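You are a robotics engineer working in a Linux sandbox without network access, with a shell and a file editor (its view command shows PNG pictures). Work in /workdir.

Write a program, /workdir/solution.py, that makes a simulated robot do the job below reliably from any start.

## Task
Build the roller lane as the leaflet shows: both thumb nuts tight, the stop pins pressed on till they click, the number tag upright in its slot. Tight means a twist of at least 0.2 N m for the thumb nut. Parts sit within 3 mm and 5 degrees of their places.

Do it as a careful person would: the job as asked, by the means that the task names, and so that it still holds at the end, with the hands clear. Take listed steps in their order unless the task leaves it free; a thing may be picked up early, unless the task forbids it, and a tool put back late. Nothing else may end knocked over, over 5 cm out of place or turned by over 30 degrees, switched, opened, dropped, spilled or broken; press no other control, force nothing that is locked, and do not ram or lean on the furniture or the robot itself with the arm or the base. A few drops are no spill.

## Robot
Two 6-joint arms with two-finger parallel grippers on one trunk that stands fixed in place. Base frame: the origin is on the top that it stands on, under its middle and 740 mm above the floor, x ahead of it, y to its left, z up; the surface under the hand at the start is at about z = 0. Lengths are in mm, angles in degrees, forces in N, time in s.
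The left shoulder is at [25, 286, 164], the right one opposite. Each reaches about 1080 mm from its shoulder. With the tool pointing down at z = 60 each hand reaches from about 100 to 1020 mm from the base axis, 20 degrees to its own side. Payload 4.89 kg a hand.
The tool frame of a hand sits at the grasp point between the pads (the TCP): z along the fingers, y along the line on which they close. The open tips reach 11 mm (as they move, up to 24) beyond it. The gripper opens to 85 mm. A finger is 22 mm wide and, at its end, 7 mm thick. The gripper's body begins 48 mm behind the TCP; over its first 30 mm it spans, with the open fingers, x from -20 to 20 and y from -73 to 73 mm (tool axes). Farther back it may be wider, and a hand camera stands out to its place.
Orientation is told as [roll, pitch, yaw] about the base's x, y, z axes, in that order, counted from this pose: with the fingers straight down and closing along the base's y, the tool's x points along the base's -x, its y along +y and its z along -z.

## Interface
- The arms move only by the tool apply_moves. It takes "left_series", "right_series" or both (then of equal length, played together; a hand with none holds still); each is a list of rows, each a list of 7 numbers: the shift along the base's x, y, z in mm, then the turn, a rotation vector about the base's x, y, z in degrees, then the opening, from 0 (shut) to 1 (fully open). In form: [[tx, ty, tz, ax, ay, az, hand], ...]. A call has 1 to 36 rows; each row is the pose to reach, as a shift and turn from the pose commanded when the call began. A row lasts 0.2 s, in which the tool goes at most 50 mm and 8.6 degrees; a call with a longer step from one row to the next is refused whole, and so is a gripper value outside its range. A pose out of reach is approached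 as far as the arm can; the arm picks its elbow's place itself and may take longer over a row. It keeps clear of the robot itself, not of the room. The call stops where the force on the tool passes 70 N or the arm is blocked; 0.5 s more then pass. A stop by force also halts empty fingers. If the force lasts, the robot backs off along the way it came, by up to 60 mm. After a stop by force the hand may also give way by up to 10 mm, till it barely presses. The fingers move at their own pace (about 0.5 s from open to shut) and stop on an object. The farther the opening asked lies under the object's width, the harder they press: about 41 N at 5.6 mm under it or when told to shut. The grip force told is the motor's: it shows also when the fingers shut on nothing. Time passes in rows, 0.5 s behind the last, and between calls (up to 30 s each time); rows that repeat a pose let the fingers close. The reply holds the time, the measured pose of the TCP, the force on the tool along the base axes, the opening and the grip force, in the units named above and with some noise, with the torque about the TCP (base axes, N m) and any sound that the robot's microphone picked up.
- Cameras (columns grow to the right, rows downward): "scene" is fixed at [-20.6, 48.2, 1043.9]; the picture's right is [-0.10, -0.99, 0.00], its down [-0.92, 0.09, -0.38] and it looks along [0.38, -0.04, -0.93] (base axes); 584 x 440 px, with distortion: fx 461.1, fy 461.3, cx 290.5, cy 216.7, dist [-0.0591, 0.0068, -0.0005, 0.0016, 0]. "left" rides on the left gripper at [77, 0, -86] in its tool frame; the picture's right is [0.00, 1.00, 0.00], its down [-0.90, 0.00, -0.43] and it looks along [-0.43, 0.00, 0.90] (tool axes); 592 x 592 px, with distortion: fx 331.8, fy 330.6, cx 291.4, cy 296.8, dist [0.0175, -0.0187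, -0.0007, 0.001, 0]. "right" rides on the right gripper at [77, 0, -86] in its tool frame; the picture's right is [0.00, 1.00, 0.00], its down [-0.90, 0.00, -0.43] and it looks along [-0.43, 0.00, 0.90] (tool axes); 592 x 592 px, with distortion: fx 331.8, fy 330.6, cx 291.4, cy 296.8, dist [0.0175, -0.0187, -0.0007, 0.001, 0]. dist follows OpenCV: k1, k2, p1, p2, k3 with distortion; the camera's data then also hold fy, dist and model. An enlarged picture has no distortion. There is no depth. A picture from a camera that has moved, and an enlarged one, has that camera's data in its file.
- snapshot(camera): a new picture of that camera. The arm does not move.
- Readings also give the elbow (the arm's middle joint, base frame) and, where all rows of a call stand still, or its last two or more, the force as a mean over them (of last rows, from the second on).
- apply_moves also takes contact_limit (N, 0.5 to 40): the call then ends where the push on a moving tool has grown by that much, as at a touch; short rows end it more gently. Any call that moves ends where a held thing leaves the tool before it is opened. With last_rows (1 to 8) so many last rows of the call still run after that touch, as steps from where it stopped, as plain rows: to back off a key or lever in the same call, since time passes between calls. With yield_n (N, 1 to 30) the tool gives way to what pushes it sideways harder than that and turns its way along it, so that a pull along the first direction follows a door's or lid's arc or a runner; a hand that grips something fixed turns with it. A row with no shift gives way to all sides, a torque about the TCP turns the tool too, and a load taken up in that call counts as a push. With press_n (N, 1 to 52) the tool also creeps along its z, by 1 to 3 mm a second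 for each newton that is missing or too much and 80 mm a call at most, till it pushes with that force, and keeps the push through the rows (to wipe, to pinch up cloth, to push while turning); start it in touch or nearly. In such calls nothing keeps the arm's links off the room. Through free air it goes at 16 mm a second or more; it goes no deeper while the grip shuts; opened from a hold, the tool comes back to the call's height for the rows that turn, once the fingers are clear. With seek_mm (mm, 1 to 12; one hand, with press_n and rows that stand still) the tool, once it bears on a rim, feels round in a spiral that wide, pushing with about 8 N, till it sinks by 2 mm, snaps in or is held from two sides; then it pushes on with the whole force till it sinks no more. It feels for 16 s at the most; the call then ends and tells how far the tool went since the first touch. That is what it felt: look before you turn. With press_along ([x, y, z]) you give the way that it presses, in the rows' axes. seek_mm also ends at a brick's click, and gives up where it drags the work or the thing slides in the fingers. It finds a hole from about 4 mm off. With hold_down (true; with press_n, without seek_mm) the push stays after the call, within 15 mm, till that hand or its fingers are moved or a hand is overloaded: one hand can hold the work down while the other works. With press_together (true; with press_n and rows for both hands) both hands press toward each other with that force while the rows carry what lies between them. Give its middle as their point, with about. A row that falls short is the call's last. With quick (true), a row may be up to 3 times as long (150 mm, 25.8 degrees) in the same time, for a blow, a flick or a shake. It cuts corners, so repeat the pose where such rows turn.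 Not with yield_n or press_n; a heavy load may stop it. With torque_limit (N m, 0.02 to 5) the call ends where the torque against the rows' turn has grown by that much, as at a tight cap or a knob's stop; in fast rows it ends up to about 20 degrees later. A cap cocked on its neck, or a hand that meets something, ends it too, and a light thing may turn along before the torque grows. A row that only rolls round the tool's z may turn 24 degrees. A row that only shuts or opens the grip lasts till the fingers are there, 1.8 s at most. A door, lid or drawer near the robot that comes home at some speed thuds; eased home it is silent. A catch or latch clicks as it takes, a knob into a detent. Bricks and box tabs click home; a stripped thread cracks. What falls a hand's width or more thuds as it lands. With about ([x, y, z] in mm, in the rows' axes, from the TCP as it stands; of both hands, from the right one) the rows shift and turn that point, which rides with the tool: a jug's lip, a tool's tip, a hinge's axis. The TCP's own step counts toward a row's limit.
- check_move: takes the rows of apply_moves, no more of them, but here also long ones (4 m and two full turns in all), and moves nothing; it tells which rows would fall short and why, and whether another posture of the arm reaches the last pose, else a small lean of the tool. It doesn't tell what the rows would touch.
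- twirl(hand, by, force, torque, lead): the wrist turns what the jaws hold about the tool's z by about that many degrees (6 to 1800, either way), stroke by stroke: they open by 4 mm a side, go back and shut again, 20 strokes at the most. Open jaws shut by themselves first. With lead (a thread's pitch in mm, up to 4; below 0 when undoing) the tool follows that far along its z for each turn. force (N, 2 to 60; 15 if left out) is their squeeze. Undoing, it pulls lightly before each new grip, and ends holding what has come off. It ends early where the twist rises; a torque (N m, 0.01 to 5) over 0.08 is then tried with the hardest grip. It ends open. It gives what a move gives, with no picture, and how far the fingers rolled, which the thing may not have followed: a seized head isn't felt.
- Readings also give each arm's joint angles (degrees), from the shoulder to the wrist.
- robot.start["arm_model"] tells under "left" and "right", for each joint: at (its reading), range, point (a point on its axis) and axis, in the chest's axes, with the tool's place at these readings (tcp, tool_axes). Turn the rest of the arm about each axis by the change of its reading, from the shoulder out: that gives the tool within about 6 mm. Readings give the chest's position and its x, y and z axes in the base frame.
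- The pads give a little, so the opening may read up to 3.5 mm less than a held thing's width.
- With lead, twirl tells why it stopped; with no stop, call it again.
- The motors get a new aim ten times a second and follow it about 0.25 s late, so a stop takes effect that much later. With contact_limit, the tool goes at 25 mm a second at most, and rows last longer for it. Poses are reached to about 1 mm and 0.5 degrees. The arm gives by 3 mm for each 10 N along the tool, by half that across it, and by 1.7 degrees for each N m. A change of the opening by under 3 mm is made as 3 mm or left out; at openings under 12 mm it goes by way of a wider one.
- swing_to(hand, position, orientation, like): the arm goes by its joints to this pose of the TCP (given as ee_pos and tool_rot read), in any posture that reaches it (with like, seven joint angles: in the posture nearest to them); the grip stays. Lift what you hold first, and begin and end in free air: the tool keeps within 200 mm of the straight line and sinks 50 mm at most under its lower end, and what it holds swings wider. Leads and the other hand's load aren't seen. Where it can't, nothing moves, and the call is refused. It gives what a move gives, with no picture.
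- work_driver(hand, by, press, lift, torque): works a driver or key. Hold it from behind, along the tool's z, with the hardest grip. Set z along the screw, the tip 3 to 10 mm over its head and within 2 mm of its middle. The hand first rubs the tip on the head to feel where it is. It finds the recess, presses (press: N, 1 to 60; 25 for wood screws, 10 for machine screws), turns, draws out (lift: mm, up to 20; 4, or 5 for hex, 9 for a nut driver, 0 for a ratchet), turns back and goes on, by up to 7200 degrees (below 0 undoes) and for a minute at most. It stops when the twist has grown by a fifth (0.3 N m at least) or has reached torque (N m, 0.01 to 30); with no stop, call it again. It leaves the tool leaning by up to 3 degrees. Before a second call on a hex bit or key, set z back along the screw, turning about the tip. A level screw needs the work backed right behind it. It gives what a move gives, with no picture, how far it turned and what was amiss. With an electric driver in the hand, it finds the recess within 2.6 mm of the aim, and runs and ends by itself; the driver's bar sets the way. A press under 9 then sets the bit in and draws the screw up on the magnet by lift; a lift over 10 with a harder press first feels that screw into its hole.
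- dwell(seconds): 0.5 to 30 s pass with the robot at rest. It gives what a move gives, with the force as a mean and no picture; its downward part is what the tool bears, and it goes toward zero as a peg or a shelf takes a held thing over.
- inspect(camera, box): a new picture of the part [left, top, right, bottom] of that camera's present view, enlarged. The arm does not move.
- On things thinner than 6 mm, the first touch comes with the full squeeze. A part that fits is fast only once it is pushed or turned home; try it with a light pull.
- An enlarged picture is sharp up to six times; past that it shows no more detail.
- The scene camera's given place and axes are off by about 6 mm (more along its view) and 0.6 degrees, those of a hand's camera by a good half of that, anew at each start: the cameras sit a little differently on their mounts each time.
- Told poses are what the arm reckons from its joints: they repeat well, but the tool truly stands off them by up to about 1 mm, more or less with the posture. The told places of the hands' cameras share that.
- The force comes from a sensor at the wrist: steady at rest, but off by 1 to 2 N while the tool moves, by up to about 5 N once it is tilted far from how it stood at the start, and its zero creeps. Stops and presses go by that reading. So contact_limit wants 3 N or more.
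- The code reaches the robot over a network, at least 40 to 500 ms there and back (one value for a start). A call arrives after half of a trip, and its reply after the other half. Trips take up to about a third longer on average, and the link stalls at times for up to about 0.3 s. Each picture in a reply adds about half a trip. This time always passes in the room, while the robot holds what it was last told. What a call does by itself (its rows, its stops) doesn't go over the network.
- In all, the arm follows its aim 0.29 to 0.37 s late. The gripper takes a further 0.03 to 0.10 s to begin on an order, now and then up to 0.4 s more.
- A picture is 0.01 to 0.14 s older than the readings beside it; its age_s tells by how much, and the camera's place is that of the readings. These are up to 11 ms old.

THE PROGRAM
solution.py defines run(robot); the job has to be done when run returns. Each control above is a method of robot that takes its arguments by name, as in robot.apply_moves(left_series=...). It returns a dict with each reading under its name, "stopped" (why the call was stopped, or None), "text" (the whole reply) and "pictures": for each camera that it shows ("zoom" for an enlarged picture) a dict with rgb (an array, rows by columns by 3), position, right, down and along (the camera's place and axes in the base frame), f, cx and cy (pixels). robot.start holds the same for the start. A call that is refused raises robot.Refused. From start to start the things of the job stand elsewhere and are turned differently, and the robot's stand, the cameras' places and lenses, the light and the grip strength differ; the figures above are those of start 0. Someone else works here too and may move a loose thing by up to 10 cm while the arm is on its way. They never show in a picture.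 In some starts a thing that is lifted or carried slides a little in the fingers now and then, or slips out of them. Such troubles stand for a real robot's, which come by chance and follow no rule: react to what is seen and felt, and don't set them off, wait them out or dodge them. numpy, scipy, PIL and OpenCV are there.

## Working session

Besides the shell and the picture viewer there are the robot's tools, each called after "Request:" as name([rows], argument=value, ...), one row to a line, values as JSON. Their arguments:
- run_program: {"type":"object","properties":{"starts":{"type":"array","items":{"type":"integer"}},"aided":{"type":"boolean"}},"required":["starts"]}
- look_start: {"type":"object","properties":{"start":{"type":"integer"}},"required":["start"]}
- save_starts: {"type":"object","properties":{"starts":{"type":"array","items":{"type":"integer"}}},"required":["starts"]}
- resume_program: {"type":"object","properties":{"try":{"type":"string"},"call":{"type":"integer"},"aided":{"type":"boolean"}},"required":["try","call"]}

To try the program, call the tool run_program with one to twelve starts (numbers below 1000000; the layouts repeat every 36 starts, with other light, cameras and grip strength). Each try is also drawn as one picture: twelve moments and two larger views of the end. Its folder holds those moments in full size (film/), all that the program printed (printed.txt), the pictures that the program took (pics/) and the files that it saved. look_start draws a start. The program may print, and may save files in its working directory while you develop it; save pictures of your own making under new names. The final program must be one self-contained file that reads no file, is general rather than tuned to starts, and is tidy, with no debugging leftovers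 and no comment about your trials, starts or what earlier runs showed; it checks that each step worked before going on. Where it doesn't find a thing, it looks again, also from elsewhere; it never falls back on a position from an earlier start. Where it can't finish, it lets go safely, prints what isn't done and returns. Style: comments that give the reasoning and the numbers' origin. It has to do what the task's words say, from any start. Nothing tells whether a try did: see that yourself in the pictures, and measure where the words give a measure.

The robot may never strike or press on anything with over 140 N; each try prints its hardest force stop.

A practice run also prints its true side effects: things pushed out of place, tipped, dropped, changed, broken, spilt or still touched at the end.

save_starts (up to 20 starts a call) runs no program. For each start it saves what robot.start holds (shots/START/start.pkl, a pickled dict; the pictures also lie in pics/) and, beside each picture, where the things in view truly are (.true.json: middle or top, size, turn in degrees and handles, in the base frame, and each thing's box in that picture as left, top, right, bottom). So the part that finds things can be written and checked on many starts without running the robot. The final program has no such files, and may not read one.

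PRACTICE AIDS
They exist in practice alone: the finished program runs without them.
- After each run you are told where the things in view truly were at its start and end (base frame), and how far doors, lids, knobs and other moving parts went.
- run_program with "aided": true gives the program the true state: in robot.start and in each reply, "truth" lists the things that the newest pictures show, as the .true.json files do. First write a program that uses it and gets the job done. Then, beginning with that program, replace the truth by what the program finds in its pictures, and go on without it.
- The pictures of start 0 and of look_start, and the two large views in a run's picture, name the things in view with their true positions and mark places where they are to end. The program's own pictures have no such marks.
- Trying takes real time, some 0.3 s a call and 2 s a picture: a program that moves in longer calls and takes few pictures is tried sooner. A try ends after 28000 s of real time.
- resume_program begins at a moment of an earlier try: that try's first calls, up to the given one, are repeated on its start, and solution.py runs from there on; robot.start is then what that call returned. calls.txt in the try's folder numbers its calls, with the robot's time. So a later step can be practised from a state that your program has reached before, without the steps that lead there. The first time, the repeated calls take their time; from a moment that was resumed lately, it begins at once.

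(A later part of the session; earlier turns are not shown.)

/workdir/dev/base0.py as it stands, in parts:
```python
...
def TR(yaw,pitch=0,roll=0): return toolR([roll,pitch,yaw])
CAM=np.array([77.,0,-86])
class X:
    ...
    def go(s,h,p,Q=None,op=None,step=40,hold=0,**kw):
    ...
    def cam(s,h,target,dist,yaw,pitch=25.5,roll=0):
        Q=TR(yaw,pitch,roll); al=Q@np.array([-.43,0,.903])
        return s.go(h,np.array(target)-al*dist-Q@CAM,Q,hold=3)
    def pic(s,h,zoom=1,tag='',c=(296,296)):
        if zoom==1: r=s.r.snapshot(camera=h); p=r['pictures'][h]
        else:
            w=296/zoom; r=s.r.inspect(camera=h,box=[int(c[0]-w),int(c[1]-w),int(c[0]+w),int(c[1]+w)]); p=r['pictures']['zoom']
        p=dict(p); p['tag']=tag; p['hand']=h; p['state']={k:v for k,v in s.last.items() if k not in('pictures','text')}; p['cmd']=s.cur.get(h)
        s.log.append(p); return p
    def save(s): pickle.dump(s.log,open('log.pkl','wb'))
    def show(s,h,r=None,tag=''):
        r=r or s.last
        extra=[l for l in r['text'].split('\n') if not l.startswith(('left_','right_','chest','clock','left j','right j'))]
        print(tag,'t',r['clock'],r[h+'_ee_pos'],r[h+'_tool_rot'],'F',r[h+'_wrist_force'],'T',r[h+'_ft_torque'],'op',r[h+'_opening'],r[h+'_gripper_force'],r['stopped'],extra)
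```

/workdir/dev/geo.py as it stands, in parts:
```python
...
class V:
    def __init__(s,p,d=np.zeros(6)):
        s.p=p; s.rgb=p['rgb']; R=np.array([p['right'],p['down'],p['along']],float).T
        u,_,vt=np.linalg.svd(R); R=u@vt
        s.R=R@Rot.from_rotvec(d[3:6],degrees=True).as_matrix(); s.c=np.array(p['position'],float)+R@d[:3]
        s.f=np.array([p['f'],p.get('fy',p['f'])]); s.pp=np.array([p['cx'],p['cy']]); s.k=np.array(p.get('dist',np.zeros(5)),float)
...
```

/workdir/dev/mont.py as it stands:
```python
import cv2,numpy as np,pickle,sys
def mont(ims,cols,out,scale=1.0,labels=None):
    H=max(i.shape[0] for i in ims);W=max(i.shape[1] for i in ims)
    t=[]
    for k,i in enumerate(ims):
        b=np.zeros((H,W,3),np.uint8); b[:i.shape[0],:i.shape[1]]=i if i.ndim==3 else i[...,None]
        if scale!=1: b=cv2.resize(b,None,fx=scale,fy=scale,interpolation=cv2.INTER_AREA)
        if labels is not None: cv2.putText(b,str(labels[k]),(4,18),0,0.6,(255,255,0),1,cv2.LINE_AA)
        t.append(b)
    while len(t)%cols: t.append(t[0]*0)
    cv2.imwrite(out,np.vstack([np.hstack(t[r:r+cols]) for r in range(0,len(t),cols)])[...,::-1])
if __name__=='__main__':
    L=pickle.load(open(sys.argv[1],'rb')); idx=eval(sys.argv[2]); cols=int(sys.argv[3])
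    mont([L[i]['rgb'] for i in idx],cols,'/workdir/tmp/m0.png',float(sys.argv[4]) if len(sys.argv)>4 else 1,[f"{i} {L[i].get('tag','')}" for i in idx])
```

View /workdir/tmp/m0.png

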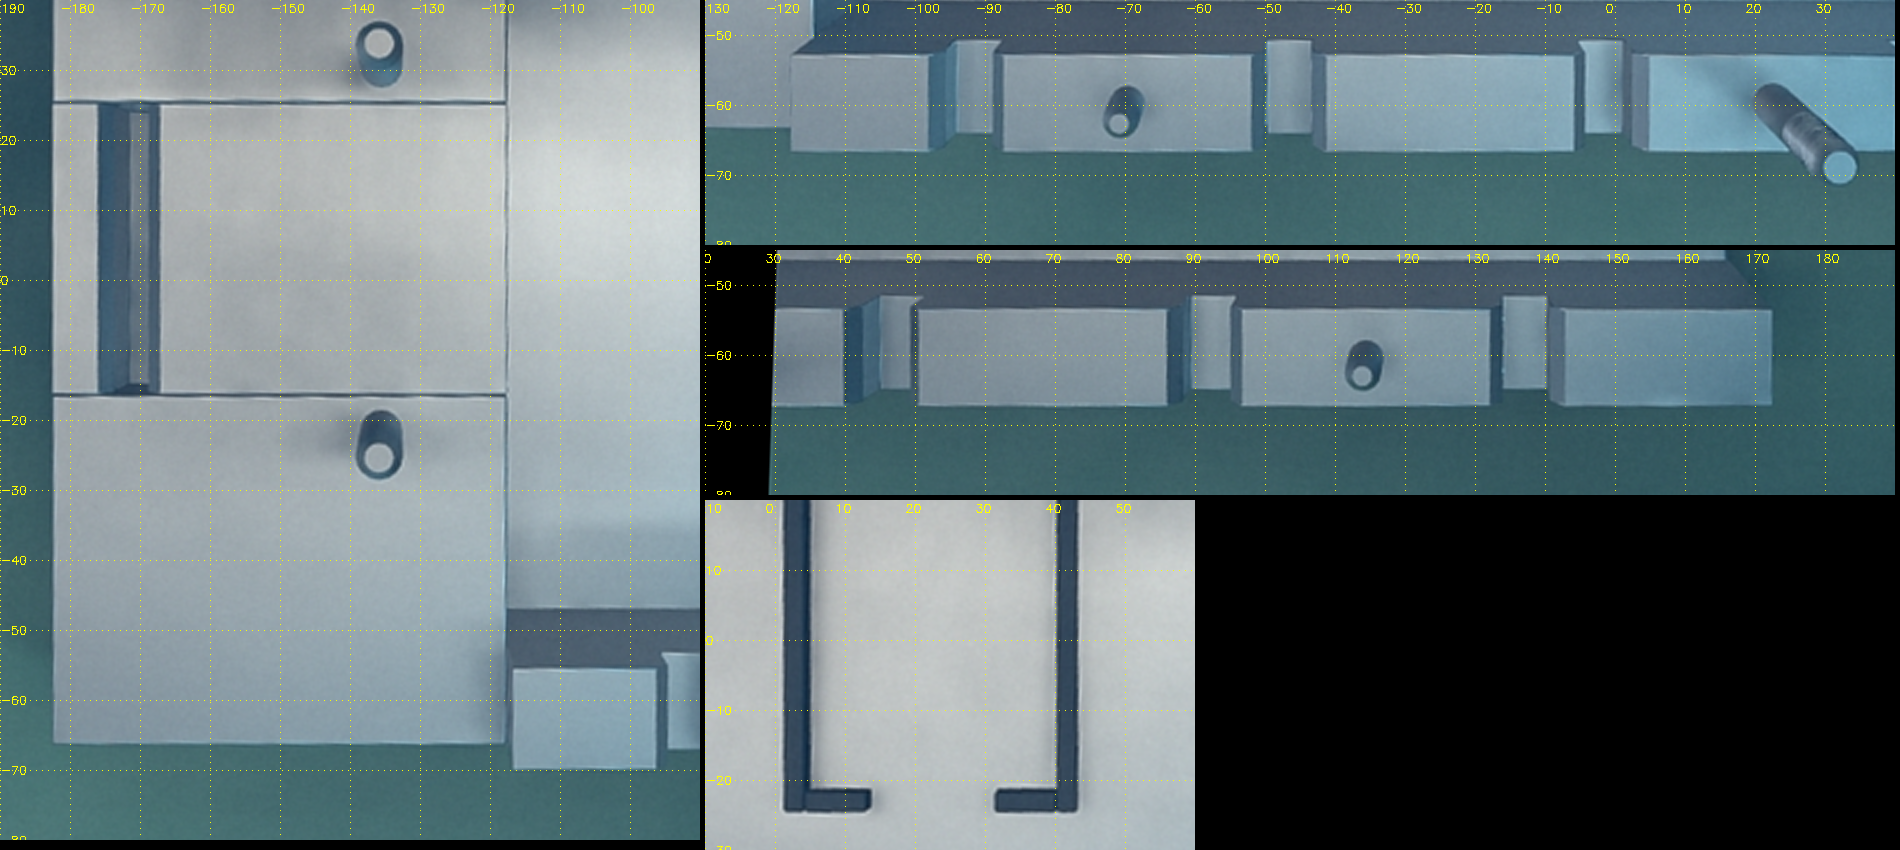

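```bash
mkdir -p /workdir/src; cd /workdir/src; cat > a_geom.py <<'EOF'
import itertools

import cv2
import numpy as np
from scipy.spatial.transform import Rotation

# ----------------------------------------------------------------------------------------------
# Poses. A pose is a 4 x 4 matrix; lengths are in mm and angles in degrees throughout.
# ----------------------------------------------------------------------------------------------

EX, EY, EZ = np.eye(3)


def rot(vector):
    return Rotation.from_rotvec(np.radians(vector)).as_matrix()


def rotvec(matrix):
    return np.degrees(Rotation.from_matrix(matrix[:3, :3]).as_rotvec())


def pose(place=(0, 0, 0), axes=None):
    T = np.eye(4)
    T[:3, 3] = place
    if axes is not None:
        T[:3, :3] = axes
    return T


def shift(x=0.0, y=0.0, z=0.0):
    return pose((x, y, z))


def turn(x=0.0, y=0.0, z=0.0):
    return pose(axes=rot((x, y, z)))


def flat(x, y, z, yaw):
    return pose((x, y, z), rot((0, 0, yaw)))


def nudge(six):
    """A small motion given as three shifts and a rotation vector."""
    return pose(six[:3], rot(six[3:6]))


def inv(T):
    return pose(-T[:3, :3].T @ T[:3, 3], T[:3, :3].T)


def apply(T, points):
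    return np.asarray(points, float) @ T[:3, :3].T + T[:3, 3]


def norm(v):
    return np.linalg.norm(v, axis=-1)


def unit(v):
    return v / np.maximum(norm(v), 1e-9)[..., None]


def yaw_of(T):
    return np.degrees(np.arctan2(T[1, 0], T[0, 0]))


def wrap(angle, period=360.0):
    return (angle + period / 2) % period - period / 2


def angle_between(a, b):
    return np.degrees(np.arccos(np.clip(np.dot(unit(a), unit(b)), -1, 1)))


def gap(A, B):
    """How far two poses are apart: (mm, degrees)."""
    return norm(A[:3, 3] - B[:3, 3]), norm(rotvec(inv(A) @ B))


# ----------------------------------------------------------------------------------------------
# Shapes: the edges that a camera can see, and the solids that hide them or are in the way.
# ----------------------------------------------------------------------------------------------

class Shape:
    def __init__(self, spacing):
        self.spacing = spacing
        self.points = np.zeros((0, 3))
        self.tangents = np.zeros((0, 3))
        self.boxes = []  # (low corner, high corner)
        self.drums = []  # (axis number, middle, half length, radius)
        self.tubes = []  # drums whose two outlines are used as edges

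    def _add(self, points, tangents):
        self.points = np.vstack([self.points, points])
        self.tangents = np.vstack([self.tangents, np.broadcast_to(tangents, points.shape)])

    def _fractions(self, length):
        count = max(2, round(length / self.spacing))
        return (np.arange(count)[:, None] + 0.5) / count

    def line(self, a, b):
        a, b = np.array(a, float), np.array(b, float)
        self._add(a + (b - a) * self._fractions(norm(b - a)), unit(b - a))

    def outline(self, corners):
        for a, b in zip(corners, corners[1:] + corners[:1]):
            self.line(a, b)

    def rectangle(self, x0, x1, y0, y1, z):
        self.outline([(x0, y0, z), (x1, y0, z), (x1, y1, z), (x0, y1, z)])

    def ring(self, middle, radius, axis=2, count=16):
        a = np.linspace(0, 2 * np.pi, count, endpoint=False)[:, None]
        u, v = np.eye(3)[(axis + 1) % 3], np.eye(3)[(axis + 2) % 3]
        self._add(np.array(middle) + radius * (np.cos(a) * u + np.sin(a) * v),
                  np.cos(a) * v - np.sin(a) * u)

    def box(self, x0, x1, y0, y1, z0, z1, edges=False):
        self.boxes.append((np.minimum((x0, y0, z0), (x1, y1, z1)).astype(float),
                           np.maximum((x0, y0, z0), (x1, y1, z1)).astype(float)))
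        if edges:
            self.rectangle(x0, x1, y0, y1, z0)
            self.rectangle(x0, x1, y0, y1, z1)
            for x, y in itertools.product((x0, x1), (y0, y1)):
                self.line((x, y, z0), (x, y, z1))

    def drum(self, middle, length, radius, axis=2, outlines=True):
        self.drums.append((axis, np.array(middle, float), length / 2, radius))
        if outlines:
            self.tubes.append(self.drums[-1])

    def edges(self, eye):
        """Points and tangents of all edges, with the outlines of round bodies as seen from eye."""
        points, tangents = [self.points], [self.tangents]
        for axis, middle, half, radius in self.tubes:
            along = np.eye(3)[axis]
            out = (eye - middle) * (1 - along)
            if norm(out) > 2 * radius:
                c = radius / norm(out)
                steps = (self._fractions(2 * half) * 2 - 1) * half * along
                for side in (-1, 1):
                    rim = c * unit(out) + side * np.sqrt(1 - c * c) * np.cross(along, unit(out))
                    points.append(middle + radius * rim + steps)
                    tangents.append(np.broadcast_to(along, steps.shape))
        return np.vstack(points), np.vstack(tangents)

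    def hides(self, points, eye, grow):
        """Which points a solid, grown by so much, hides from eye (all in this shape's axes)."""
        ray = eye - points
        ray = np.where(np.abs(ray) < 1e-9, 1e-9, ray)
        hidden = np.zeros(len(points), bool)
        for low, high in self.boxes:
            a, b = (low - grow - points) / ray, (high + grow - points) / ray
            enter, leave = np.minimum(a, b).max(1), np.maximum(a, b).min(1)
            hidden |= np.maximum(enter, 0) < np.minimum(leave, 1)
        for axis, middle, half, radius in self.drums:
            p = points - middle
            a, b = (-half - grow - p[:, axis]) / ray[:, axis], (half + grow - p[:, axis]) / ray[:, axis]
            enter, leave = np.maximum(np.minimum(a, b), 0), np.minimum(np.maximum(a, b), 1)
            across = 1 - np.eye(3)[axis]
            p, r = p * across, ray * across
            nearest = np.clip(-(p * r).sum(1) / (r * r).sum(1), enter, leave)
            hidden |= (enter < leave) & (norm(p + nearest[:, None] * r) < radius + grow)
        return hidden

    def distance(self, points):
        """Distance of each point from the nearest solid; below zero inside one."""
        best = np.full(len(points), np.inf)
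        for low, high in self.boxes:
            d = np.maximum(low - points, points - high)
            best = np.minimum(best, norm(np.maximum(d, 0)) + np.minimum(d.max(1), 0))
        for axis, middle, half, radius in self.drums:
            p = points - middle
            d = np.c_[np.abs(p[:, axis]) - half, norm(p * (1 - np.eye(3)[axis])) - radius]
            best = np.minimum(best, norm(np.maximum(d, 0)) + np.minimum(d.max(1), 0))
        return best

EOF
cat > c_view.py <<'EOF'

# ----------------------------------------------------------------------------------------------
# Pictures, and fitting a shape's edges to them.
# ----------------------------------------------------------------------------------------------

class View:
    """One picture. `told` is the camera's pose as the robot tells it, `at` the corrected one."""

    def __init__(self, picture, mount_error=np.eye(4), blockers=()):
        self.rgb = np.ascontiguousarray(picture["rgb"])
        axes = np.array([picture["right"], picture["down"], picture["along"]], float).T
        self.told = pose(picture["position"], Rotation.from_matrix(axes).as_matrix())
        self.at = self.told @ mount_error
        self.focal = np.array([picture["f"], picture.get("fy", picture["f"])], float)
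        self.middle = np.array([picture["cx"], picture["cy"]], float)
        self.dist = np.array(picture.get("dist", np.zeros(5)), float)
        self.size = np.array(self.rgb.shape[1::-1])
        self.blockers = list(blockers)  # (shape, pose) of things that may stand in front
        self._slopes = {}

    @property
    def eye(self):
        return self.at[:3, 3]

    def lens(self, q):
        """Pixels of points given in the camera's axes."""
        depth = np.maximum(q[..., 2], 1e-3)
        x, y = np.clip(q[..., 0] / depth, -1.6, 1.6), np.clip(q[..., 1] / depth, -1.6, 1.6)
        k1, k2, p1, p2, k3 = self.dist
        r = x * x + y * y
        g = 1 + r * (k1 + r * (k2 + r * k3))
        return np.stack([x * g + 2 * p1 * x * y + p2 * (r + 2 * x * x),
                         y * g + p1 * (r + 2 * y * y) + 2 * p2 * x * y], -1) * self.focal + self.middle

    def project(self, points):
        return self.lens(apply(inv(self.at), points))

    def rays(self, pixels):
        K = np.array([[self.focal[0], 0, self.middle[0]], [0, self.focal[1], self.middle[1]], [0, 0, 1]])
        xy = cv2.undistortPoints(np.asarray(pixels, float).reshape(-1, 1, 2), K, self.dist).reshape(-1, 2)
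        return np.c_[xy, np.ones(len(xy))] @ self.at[:3, :3].T

    def on_level(self, pixels, z):
        rays = self.rays(pixels)
        return self.eye + rays * ((z - self.eye[2]) / np.minimum(rays[:, 2], -1e-3))[:, None]

    def shows(self, points, border=4):
        """Which points lie in the picture with no known thing in front of them."""
        q = apply(inv(self.at), points)
        pixels = self.lens(q)
        seen = (q[:, 2] > 30) & (pixels > border).all(1) & (pixels < self.size - 1 - border).all(1)
        for shape, T in self.blockers:
            back = inv(T)
            seen[seen] = ~shape.hides(apply(back, points[seen]), apply(back, self.eye), 0.5)
        return seen

    def slopes(self, blur):
        """Colour slopes along the columns and rows. The root evens out dark and bright edges."""
        if blur not in self._slopes:
            soft = cv2.GaussianBlur(np.sqrt(self.rgb.astype(np.float32)), (0, 0), blur)
            scale = blur / 8  # a step then gives the same slope at any blur
            self._slopes[blur] = (cv2.Sobel(soft, -1, 1, 0, scale=scale), cv2.Sobel(soft, -1, 0, 1, scale=scale))
        return self._slopes[blur]

    def edge_strength(self, pixels, normals, blur):
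        """How strong an edge across the normals is at these pixels (rows by columns by 2)."""
        at = pixels.astype(np.float32)
        gx, gy = (cv2.remap(g, at[..., 0], at[..., 1], cv2.INTER_LINEAR) for g in self.slopes(blur))
        nx, ny = normals[..., :1], normals[..., 1:]
        return np.maximum(norm(gx * nx + gy * ny) - norm(gx * ny - gy * nx), 0)

    def visible_edges(self, shape, T):
        """The shape's edge points in sight (own axes), their pixels and the edges' normals there."""
        eye = apply(inv(T), self.eye)
        points, tangents = shape.edges(eye)
        keep = self.shows(apply(T, points))
        keep[keep] = ~shape.hides(points[keep], eye, -0.2)
        keep &= norm(np.cross(tangents, unit(eye - points))) > 0.25  # not seen end on
        points, tangents = points[keep], tangents[keep]
        pixels = self.project(apply(T, points))
        along = unit(self.project(apply(T, points + 0.1 * tangents)) - pixels)
        return points, pixels, along[:, ::-1] * (1, -1)

    def match(self, shape, T, reach):
        """For each visible edge point, the best edge in the picture within reach (mm) across it."""
        points, pixels, normals = self.visible_edges(shape, T)
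        if len(points) == 0:
            return points, pixels, normals, np.zeros(0), np.zeros(0)
        per_mm = self.focal[0] / apply(inv(self.at) @ T, points)[:, 2]
        span = np.maximum(reach * per_mm, 1.5)
        steps = np.arange(-np.ceil(span.max()) - 1, np.ceil(span.max()) + 2)
        blur = 1.0 if span.mean() < 10 else 1.6
        strength = self.edge_strength(pixels[:, None] + steps[:, None] * normals[:, None], normals[:, None], blur)
        left, mid, right = strength[:, :-2], strength[:, 1:-1], strength[:, 2:]
        off = np.abs(steps[1:-1]) / span[:, None]
        merit = np.where((mid >= left) & (mid > right) & (off <= 1), mid / (mid + EDGE) * (1 - 0.6 * off), 0)
        rows, best = np.arange(len(points)), merit.argmax(1)
        a, b, c = left[rows, best], mid[rows, best], right[rows, best]
        peak = steps[1:-1][best] + np.clip(0.5 * (a - c) / np.minimum(a - 2 * b + c, -1e-6), -0.5, 0.5)
        weight = np.where(merit[rows, best] > 0, b * b / (b * b + EDGE * EDGE), 0)
        return points, pixels + peak[:, None] * normals, normals, weight, per_mm


EDGE = 0.12  # slope of a just usable edge, about three times that of the cameras' grain

EOF
cd ../dev; cat > fitdims.py <<'EOF'
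import pickle,sys
exec(open('../src/a_geom.py').read()); exec(open('../src/c_view.py').read())
from scipy.optimize import least_squares
L=pickle.load(open('../runs/005_start0/log.pkl','rb'))
D=dict(wz=40,wi=57,wo=71,x0=-140,x1=150,dx=-205,dz=31,fz=7,pitch=46,nt=5.25,nb=3.3,nz=31,px=92,py=64,pz=48,pr=1.5,sz=66,sr=2.3,qx=-158.5,qy=25,qz=60,qr=2,kx=21,ky=29,kz=11,kw=3,tx=-194,tw=4.4,ty=21)
def frame(d):
    d=type('D',(),d); s=Shape(4); s._fractions=lambda l:(np.arange(5)[:,None]+.5)/5
    xs=[(k-2.5)*d.pitch for k in range(6)]
    for g in (-1,1):
        ends=[d.x0]+[x+e for x in xs for e in (-d.nt,d.nt)]+[d.x1]
        for a,b in zip(ends[::2],ends[1::2]):
            s.rectangle(a,b,g*d.wi,g*d.wo,d.wz); s.box(a,b,g*d.wi,g*d.wo,0,d.wz)
        s.box(d.x0,d.x1,g*d.wi,g*d.wo,0,d.nz)
        for x in xs:
            for y in (d.wi,d.wo): s.line((x-2,g*y,d.nz),(x+2,g*y,d.nz))
        for k in range(5): s.line((-130+k*55,g*d.wi,d.fz),(-80+k*55,g*d.wi,d.fz))
        for x in (-d.px,d.px): s.ring((x,g*d.py,d.pz),d.pr)
        s.ring((0,g*d.py,d.sz),d.sr); s.ring((d.qx,g*d.qy,d.qz),d.qr)
        s.line((d.dx,g*d.ty,d.dz),(d.x0,g*d.ty,d.dz)) if 0 else None
        s.line((g*d.kx,-d.ky,d.kz),(g*d.kx,d.ky,d.kz)); s.line((g*(d.kx-d.kw),-d.ky+4,d.kz),(g*(d.kx-d.kw),d.ky-4,d.kz))
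        for e in (-1,1): s.line((g*10,e*d.ky,d.kz),(g*20,e*d.ky,d.kz)); s.line((g*10,e*(d.ky-d.kw),d.kz),(g*17,e*(d.ky-d.kw),d.kz))
        s.line((d.tx+g*d.tw,-20,d.dz),(d.tx+g*d.tw,20,d.dz)); s.line((d.tx-3,g*d.ty,d.dz),(d.tx+3,g*d.ty,d.dz))
    s.rectangle(d.dx,d.x0,-d.wo,d.wo,d.dz); s.box(d.dx,d.x0,-d.wo,d.wo,0,d.dz)
    s.line((d.x1,-d.wi,d.fz),(d.x1,d.wi,d.fz))
    return s
G=Shape(1)
for g in (-1,1): G.box(-16,16,g*38,g*75,-60,16)
G.box(-40,40,-80,80,-150,-45)
idx=list(range(1,16,2))+[16,17,18,19]
views=[View(L[i],blockers=[(G,pose(*L[i]['cmd']))]) for i in idx]
keys=list(D); nv=len(views)
def unpack(p): return flat(p[0],p[1],p[2],p[3]),nudge(p[4:10]),dict(zip(keys,p[11:11+len(keys)])),p[11+len(keys):].reshape(nv,6)
c=flat(250,-63,0,-88)@shift(27.5)
p=np.r_[c[0,3],c[1,3],0,-88,np.zeros(6),0,[D[k] for k in keys],np.zeros(nv*6)]
p0=p.copy()
f0=[v.focal.copy() for v in views]
# coarse mount offset by grid search on the summed edge strength
S=frame(D); best=(0,)
T=unpack(p)[0]
pre=[v.visible_edges(S,T) for v in views]
for d in itertools.product(np.arange(-8,8.1,1),np.arange(-8,8.1,1),np.arange(-2,8.1,2)):
    sc=0
    for v,(pt,px,n) in list(zip(views,pre))[::2]:
        v.at=v.told@shift(*d); e=v.edge_strength(v.project(apply(T,pt[::3]))[None],n[None,::3],2.5); sc+=(e/(e+.3)).sum()
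    if sc>best[0]: best=(sc,d)
print(best); p[4:7]=best[1]
for it,reach in enumerate((3,3,2,2,1.5,1,1,.7,.6,.6)):
    T,M,d,nu=unpack(p); S=frame(d); ms=[]
    for v,n,f in zip(views,nu,f0):
        v.at=v.told@M@nudge(n); v.focal=f*(1+p[10]/100)
        pt,px,nr,w,pm=v.match(S,T,reach)
        ids=np.array([np.argmin(norm(S.points-q)) for q in pt]); ms.append((ids,px,nr,w,pm))
    def res(p):
        T,M,d,nu=unpack(p); P=apply(T,frame(d).points); out=[]
        for v,n,f,(ids,px,nr,w,pm) in zip(views,nu,f0,ms):
            v.focal=f*(1+p[10]/100)
            r=((v.lens(apply(inv(v.told@M@nudge(n)),P[ids]))-px)*nr).sum(1)/pm/(reach/4)
            out.append(np.sqrt(w)*np.sign(r)*np.sqrt(np.log1p(r*r)))
        dp=(p-p0)[11:11+len(keys)]/(0.3 if it<2 else 3)
        return np.concatenate(out+[(nu/[.15,.15,.15,.02,.02,.02]).ravel(),dp,[(d['x1']-d['dx']-355)*30,(d['wo']-71)*30,(d['sz']-66)*30,p[2]/3,p[10]/.3]])
    r=least_squares(res,p,max_nfev=4); p=r.x; print(it,r.cost,p[:11].round(2))
T,M,d,nu=unpack(p); print({k:round(float(v),2) for k,v in d.items()}); print(nu.round(2))
pickle.dump((T,M,d,nu,idx),open('dims.pkl','wb'))
from mont import mont
ims=[]
for v,n in list(zip(views,nu))[3:]:
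    v.at=v.told@M@nudge(n); im=v.rgb.copy()
    for q in v.visible_edges(frame(d),T)[1]: im[int(round(q[1])),int(round(q[0]))]=(255,0,0)
    ims.append(im)
mont(ims[5:],2,'../tmp/m0.png')
EOF
time python3 fitdims.py
```

```text
(np.float64(485.30195435213466), (np.float64(-5.0), np.float64(-4.0), np.float64(6.0)))
0 1050.302577830744 [ 2.5234e+02 -9.0050e+01  2.7000e-01 -8.8100e+01 -4.5200e+00 -2.2300e+00
  4.9000e+00  1.6000e-01 -4.0000e-02  1.0000e-01 -7.0000e-02]
1 522.6367443054045 [ 2.5287e+02 -8.9570e+01  5.2000e-01 -8.8100e+01 -3.8900e+00 -1.3500e+00
  4.4900e+00  2.3000e-01 -8.0000e-02  9.0000e-02 -8.0000e-02]
2 487.3724924210585 [ 2.5293e+02 -8.9470e+01  6.3000e-01 -8.8100e+01 -3.6600e+00 -1.1300e+00
  4.4200e+00  2.6000e-01 -1.1000e-01  7.0000e-02 -1.0000e-02]
3 458.1731123286824 [ 2.5294e+02 -8.9460e+01  6.6000e-01 -8.8100e+01 -3.6200e+00 -1.0600e+00
  4.4800e+00  2.7000e-01 -1.2000e-01  7.0000e-02 -2.0000e-02]
4 583.7915240142005 [ 2.5294e+02 -8.9450e+01  6.9000e-01 -8.8100e+01 -3.6000e+00 -1.0400e+00
  4.4900e+00  2.8000e-01 -1.2000e-01  8.0000e-02 -3.0000e-02]
5 870.121944193838 [ 2.5293e+02 -8.9430e+01  7.1000e-01 -8.8100e+01 -3.5900e+00 -1.0100e+00
  4.5200e+00  2.9000e-01 -1.2000e-01  7.0000e-02 -4.0000e-02]
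6 842.6965059601795 [ 2.5294e+02 -8.9430e+01  7.3000e-01 -8.8090e+01 -3.6000e+00 -1.0100e+00
  4.5000e+00  2.8000e-01 -1.2000e-01  7.0000e-02 -4.0000e-02]
7 1167.5363427784714 [ 2.5293e+02 -8.9420e+01  7.4000e-01 -8.8080e+01 -3.5900e+00 -1.0200e+00
  4.5000e+00  2.9000e-01 -1.2000e-01  6.0000e-02 -4.0000e-02]
8 1361.4083423877203 [ 2.5292e+02 -8.9420e+01  7.5000e-01 -8.8080e+01 -3.5900e+00 -1.0400e+00
  4.4900e+00  2.9000e-01 -1.2000e-01  5.0000e-02 -4.0000e-02]
9 1363.3063675444505 [ 2.5291e+02 -8.9420e+01  7.4000e-01 -8.8080e+01 -3.5900e+00 -1.0400e+00
  4.4700e+00  2.8000e-01 -1.2000e-01  5.0000e-02 -3.0000e-02]
{'wz': 39.59, 'wi': 57.12, 'wo': 71.03, 'x0': -140.08, 'x1': 149.8, 'dx': -205.19, 'dz': 29.42, 'fz': 6.65, 'pitch': 46.04, 'nt': 5.37, 'nb': 3.3, 'nz': 31.44, 'px': 92.11, 'py': 64.11, 'pz': 48.27, 'pr': 1.05, 'sz': 66.0, 'sr': 1.82, 'qx': -157.63, 'qy': 26.02, 'qz': 58.28, 'qr': 2.29, 'kx': 20.98, 'ky': 29.12, 'kz': 7.76, 'kw': 3.31, 'tx': -194.38, 'tw': 4.39, 'ty': 21.06}
[[-0.02  0.09 -0.15 -0.01  0.   -0.  ]
 [-0.01  0.07  0.14 -0.02  0.02  0.  ]
 [-0.01  0.02  0.02  0.01 -0.02 -0.02]
 [ 0.09  0.08 -0.07 -0.   -0.   -0.01]
 [ 0.08 -0.03 -0.02  0.03 -0.   -0.01]
 [ 0.15 -0.15 -0.06  0.01 -0.    0.01]
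 [ 0.01 -0.08  0.05 -0.02  0.01  0.02]
 [ 0.03  0.19  0.06 -0.01  0.    0.03]
 [ 0.03 -0.03  0.1   0.01  0.01 -0.02]
 [-0.1  -0.16 -0.06  0.01 -0.   -0.01]
 [-0.09 -0.12  0.03  0.01 -0.01  0.01]
 [-0.15  0.12 -0.03 -0.01 -0.01 -0.  ]]
real	0m24.092s
user	0m30.558s
sys	0m0.372s
```

View /workdir/tmp/m0.png

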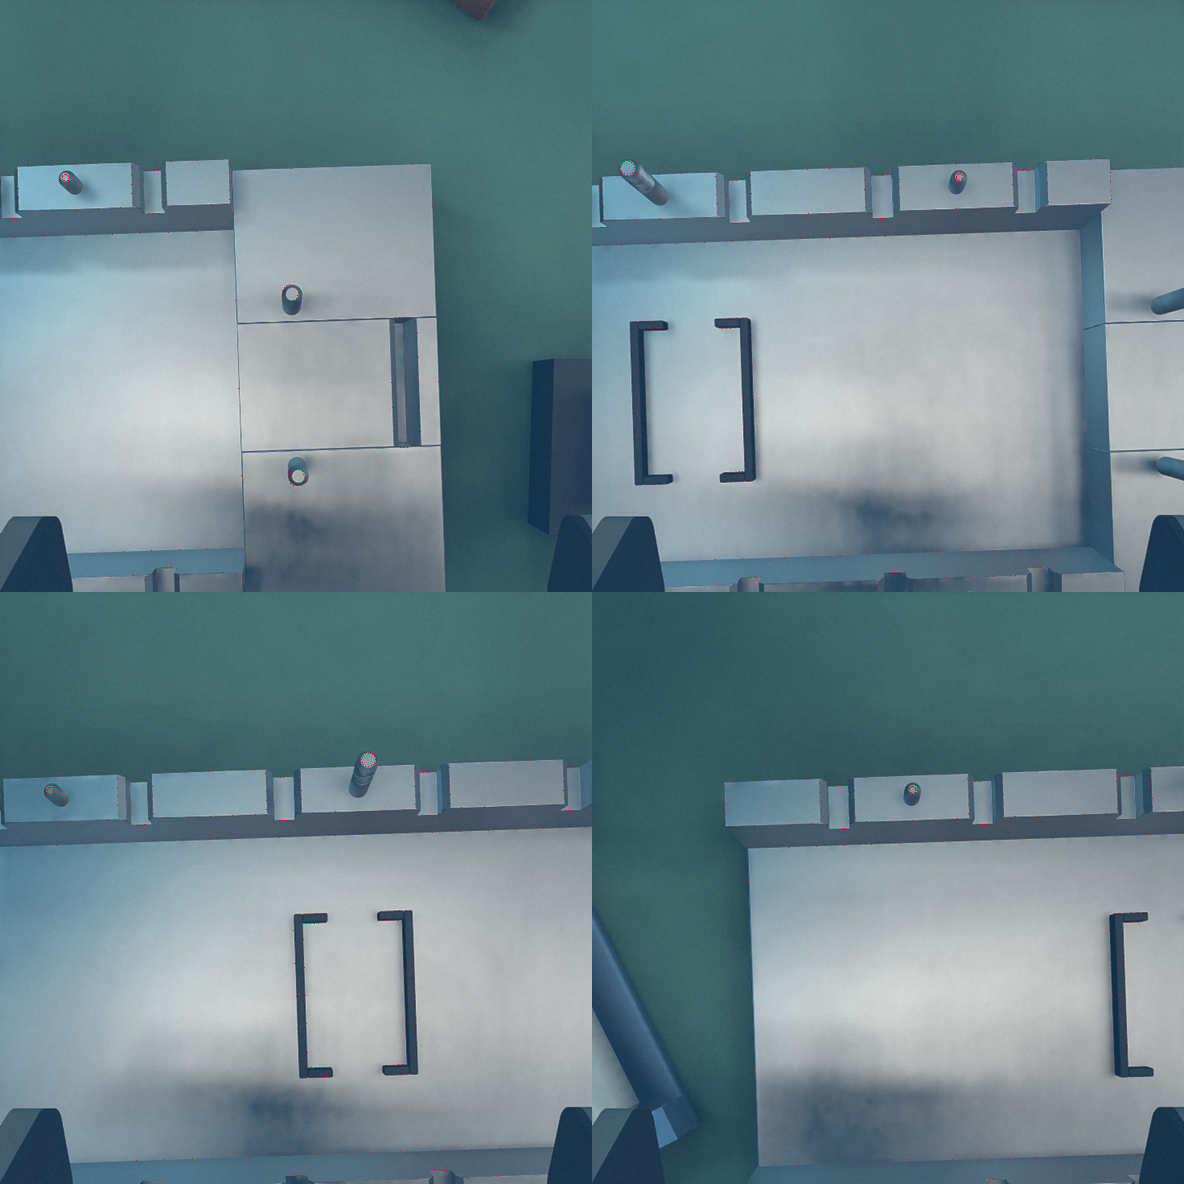

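```bash
cd /workdir/dev; cat > e2.py <<'EOF'
def run(robot):
    x=X(robot); h='left'
    x.go('right',[500,-600,320])
    x.go(h,[400,100,330])
    c,s=np.cos(np.radians(-88.08)),np.sin(np.radians(-88.08))
    F=lambda a,b,z:(252.9+c*a-s*b,-89.4+s*a+c*b,z)
    for t,n,z in ((F(-158,26,45),'post',6),(F(-158,-26,45),'post',6),(F(0,64,53),'stud',6),(F(-92,64,42),'peg',6),(F(-69,64,36),'notch',6),(F(0,0,8),'pocket',5),(F(-194,0,28),'slot',6)):
        for yaw,pitch in ((0,25.5),(0,-20),(-90,-20)):
            x.cam(h,t,215,yaw,pitch); x.pic(h,z,n,(287,296))
    for t,n,z in (((376,35,14),'railmid',6),((376,127,14),'railend',6),((454,244,12),'bar',3.5),((407,333,9),'nut',6),((334,167,11),'pin',6),((267,175,24),'tag',4.5)):
        for yaw,pitch in ((0,25.5),(30,-25)):
            x.go(h,x.cur[h][0]+[0,0,50]); x.cam(h,t,215,yaw,pitch); x.pic(h,z,n,(287,296))
    x.go(h,[300,200,200],TR(0))
    x.cam(h,(83,128,8),260,-50,25.5); x.pic(h,6,'reader',(287,296))
    x.go(h,[300,200,200],TR(0))
    x.cam(h,(83,128,8),260,-170,0); x.pic(h,6,'reader',(287,296))
    x.go(h,[300,200,200],TR(-90))
    x.go(h,[330,400,100],TR(0))
    for op in (1,.7,.5,.4,.3,.2,.1,0):
        x.go(h,[330,400,45],op=op,hold=5); x.show(h,tag='op'); x.pic(h,1,'op%g'%op)
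        x.go(h,[330,400,0],step=1.5,contact_limit=5); x.show(h,tag='touch'); 
        x.last=robot.dwell(seconds=.5); x.show(h,tag='dwell')
    x.go(h,[450,100,400],op=1)
    x.go(h,[400,50,300],TR(0))
    h='right'
    x.go(h,[450,-400,300])
    for t in ((301+61.5,-421+31.3,24),(320+61.5,-459+31.3,24)):
        x.cam(h,t,215,-63,25.5); x.pic(h,6,'rollend',(287,296))
        x.cam(h,t,215,-63,-15); x.pic(h,6,'rollend',(287,296))
    x.go(h,[450,-400,300],TR(0))
    x.go(h,[400,-400,350],TR(0,25.5))
    Q=Rot.from_euler('x',90,degrees=True).as_matrix()@TR(0,25.5)
    x.go(h,np.array([380,-400,380])-Q@CAM,Q,hold=3)
    for yaw in (0,90):
        for op in (1,.3):
            x.go('left',[400,50,300],TR(yaw),op=op,hold=4); p=x.pic(h,1.3,'grip')
            p['other']=x.cur['left']
    x.save()
EOF
cat base0.py e2.py > ../solution.py
```

```text
(no output)
```

Request:
run_program(starts=[0])

```text
start 0: the program ran to its end; ended at 244 s after 142 calls; force stops 0; side effects: none; picture: runs/006_start0/film.png
truly, at the start (base frame, mm): lane frame middle [250.0, -63.0, 33.0], turned -88.0 degrees; tag reader middle [83.0, 128.0, 8.0], turned -38.0 degrees; lane roller middle [245.0, -309.0, 24.0], turned -63.0 degrees; brake roller middle [320.0, -459.0, 24.0], turned -63.0 degrees; lane roller middle [264.0, -346.0, 24.0], turned -63.0 degrees; lane roller middle [283.0, -384.0, 24.0], turned -63.0 degrees; lane roller middle [301.0, -421.0, 24.0], turned -63.0 degrees; lane roller middle [339.0, -496.0, 24.0], turned -63.0 degrees; guide rail middle [376.0, 35.0, 7.0], turned -90.0 degrees; guide rail middle [411.0, -3.0, 7.0], turned -90.0 degrees; stop bar middle [454.0, 244.0, 6.0], turned -116.0 degrees; number tag middle [267.0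, 175.0, 24.0], turned -2.0 degrees; thumb nut middle [407.0, 333.0, 9.0], turned -124.0 degrees; stop pin middle [232.0, 303.0, 11.0], turned 123.0 degrees; thumb nut middle [341.0, 269.0, 9.0], turned 39.0 degrees; stop pin middle [334.0, 167.0, 11.0], turned 50.0 degrees
truly, at the end (base frame, mm): lane frame middle [250.0, -63.0, 33.0], turned -88.0 degrees; tag reader middle [83.0, 128.0, 8.0], turned -38.0 degrees; lane roller middle [245.0, -309.0, 24.0], turned -63.0 degrees; brake roller middle [320.0, -459.0, 24.0], turned -63.0 degrees; lane roller middle [264.0, -346.0, 24.0], turned -63.0 degrees; lane roller middle [283.0, -384.0, 24.0], turned -63.0 degrees; lane roller middle [301.0, -421.0, 24.0], turned -63.0 degrees; lane roller middle [339.0, -496.0, 24.0], turned -63.0 degrees; guide rail middle [376.0, 35.0, 7.0], turned -90.0 degrees; guide rail middle [411.0, -3.0, 7.0], turned -90.0 degrees; stop bar middle [454.0, 244.0, 6.0], turned -116.0 degrees; number tag middle [267.0, 175.0, 24.0], turned -2.0 degrees; thumb nut middle [407.0, 333.0, 9.0], turned -124.0 degrees; stop pin middle [232.0, 303.0, 11.0], turned 123.0 degrees; thumb nut middle [341.0, 269.0, 9.0], turned 39.0 degrees; stop pin middle [334.0, 167.0, 11.0], turned 50.0 degrees
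in row 16 (left hand): the force on the tool changed by as much as was asked; the commanded pose now lies on the row's line, as far along as the tool got
short left [330. 400.   0.] [330.0, 400.1, 24.7]
touch t 192.2 [330.0, 400.1, 24.7] [0.1, 0.2, -0.2] F [0.1, 0.3, 0.5] T [-0.03, 0.08, 0.0] op 20.0 15.5 stopped in row 16 (left hand): the force on the tool changed by as much as was asked; the commanded pose now lies on the row's line, as far along as the tool got ["stopped in row 16 (left hand): the force on the tool changed by as much as was asked; the commanded pose now lies on the row's line, as far along as the tool got"]
dwell t 193.4 [330.0, 400.1, 24.7] [0.1, 0.1, -0.2] F [-0.5, -0.1, 0.5] T [-0.01, 0.03, 0.05] op 20.0 15.6 None []
op t 195.3 [329.5, 399.9, 44.9] [0.1, 0.1, -0.2] F [0.0, 0.4, -1.4] T [-0.05, -0.03, 0.0] op 20.0 40.8 None []
STOP stopped in row 16 (left hand): the force on the tool changed by as much as was asked; the commanded pose now lies on the row's line, as far along as the tool got
short left [330. 400.   0.] [329.9, 400.1, 24.7]
touch t 199.3 [329.9, 400.1, 24.7] [0.1, 0.1, -0.2] F [-0.3, 0.0, 1.1] T [-0.04, -0.05, 0.0] op 20.0 40.1 stopped in row 16 (left hand): the force on the tool changed by as much as was asked; the commanded pose now lies on the row's line, as far along as the tool got ["stopped in row 16 (left hand): the force on the tool changed by as much as was asked; the commanded pose now lies on the row's line, as far along as the tool got"]
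dwell t 200.5 [330.0, 400.1, 24.7] [0.1, 0.1, -0.2] F [0.1, 0.5, -0.4] T [-0.09, -0.04, 0.02] op 20.0 40.8 None []
op t 202.4 [329.7, 400.0, 44.6] [0.1, 0.1, -0.2] F [0.1, 0.3, -1.1] T [-0.04, -0.01, 0.0] op 20.0 40.3 None []
STOP stopped in row 16 (left hand): the force on the tool changed by as much as was asked; the commanded pose now lies on the row's line, as far along as the tool got
short left [330. 400.   0.] [330.3, 400.1, 24.6]
touch t 206.4 [330.3, 400.1, 24.6] [0.1, 0.1, -0.2] F [0.0, 0.0, 0.4] T [0.01, -0.07, 0.01] op 20.0 40.5 stopped in row 16 (left hand): the force on the tool changed by as much as was asked; the commanded pose now lies on the row's line, as far along as the tool got ["stopped in row 16 (left hand): the force on the tool changed by as much as was asked; the commanded pose now lies on the row's line, as far along as the tool got"]
dwell t 207.5 [330.3, 400.1, 24.6] [0.1, 0.1, -0.2] F [-0.2, 0.0, 1.8] T [-0.01, 0.08, 0.05] op 20.0 40.7 None []
```

```bash
cd /workdir; python3 dev/mont.py runs/006_start0/log.pkl "[0,1,2,6,7,8,9,10,11,12,13,14,15,16,17,18,19,20,21,23]" 5 0.65
```

```text
(no output)
```

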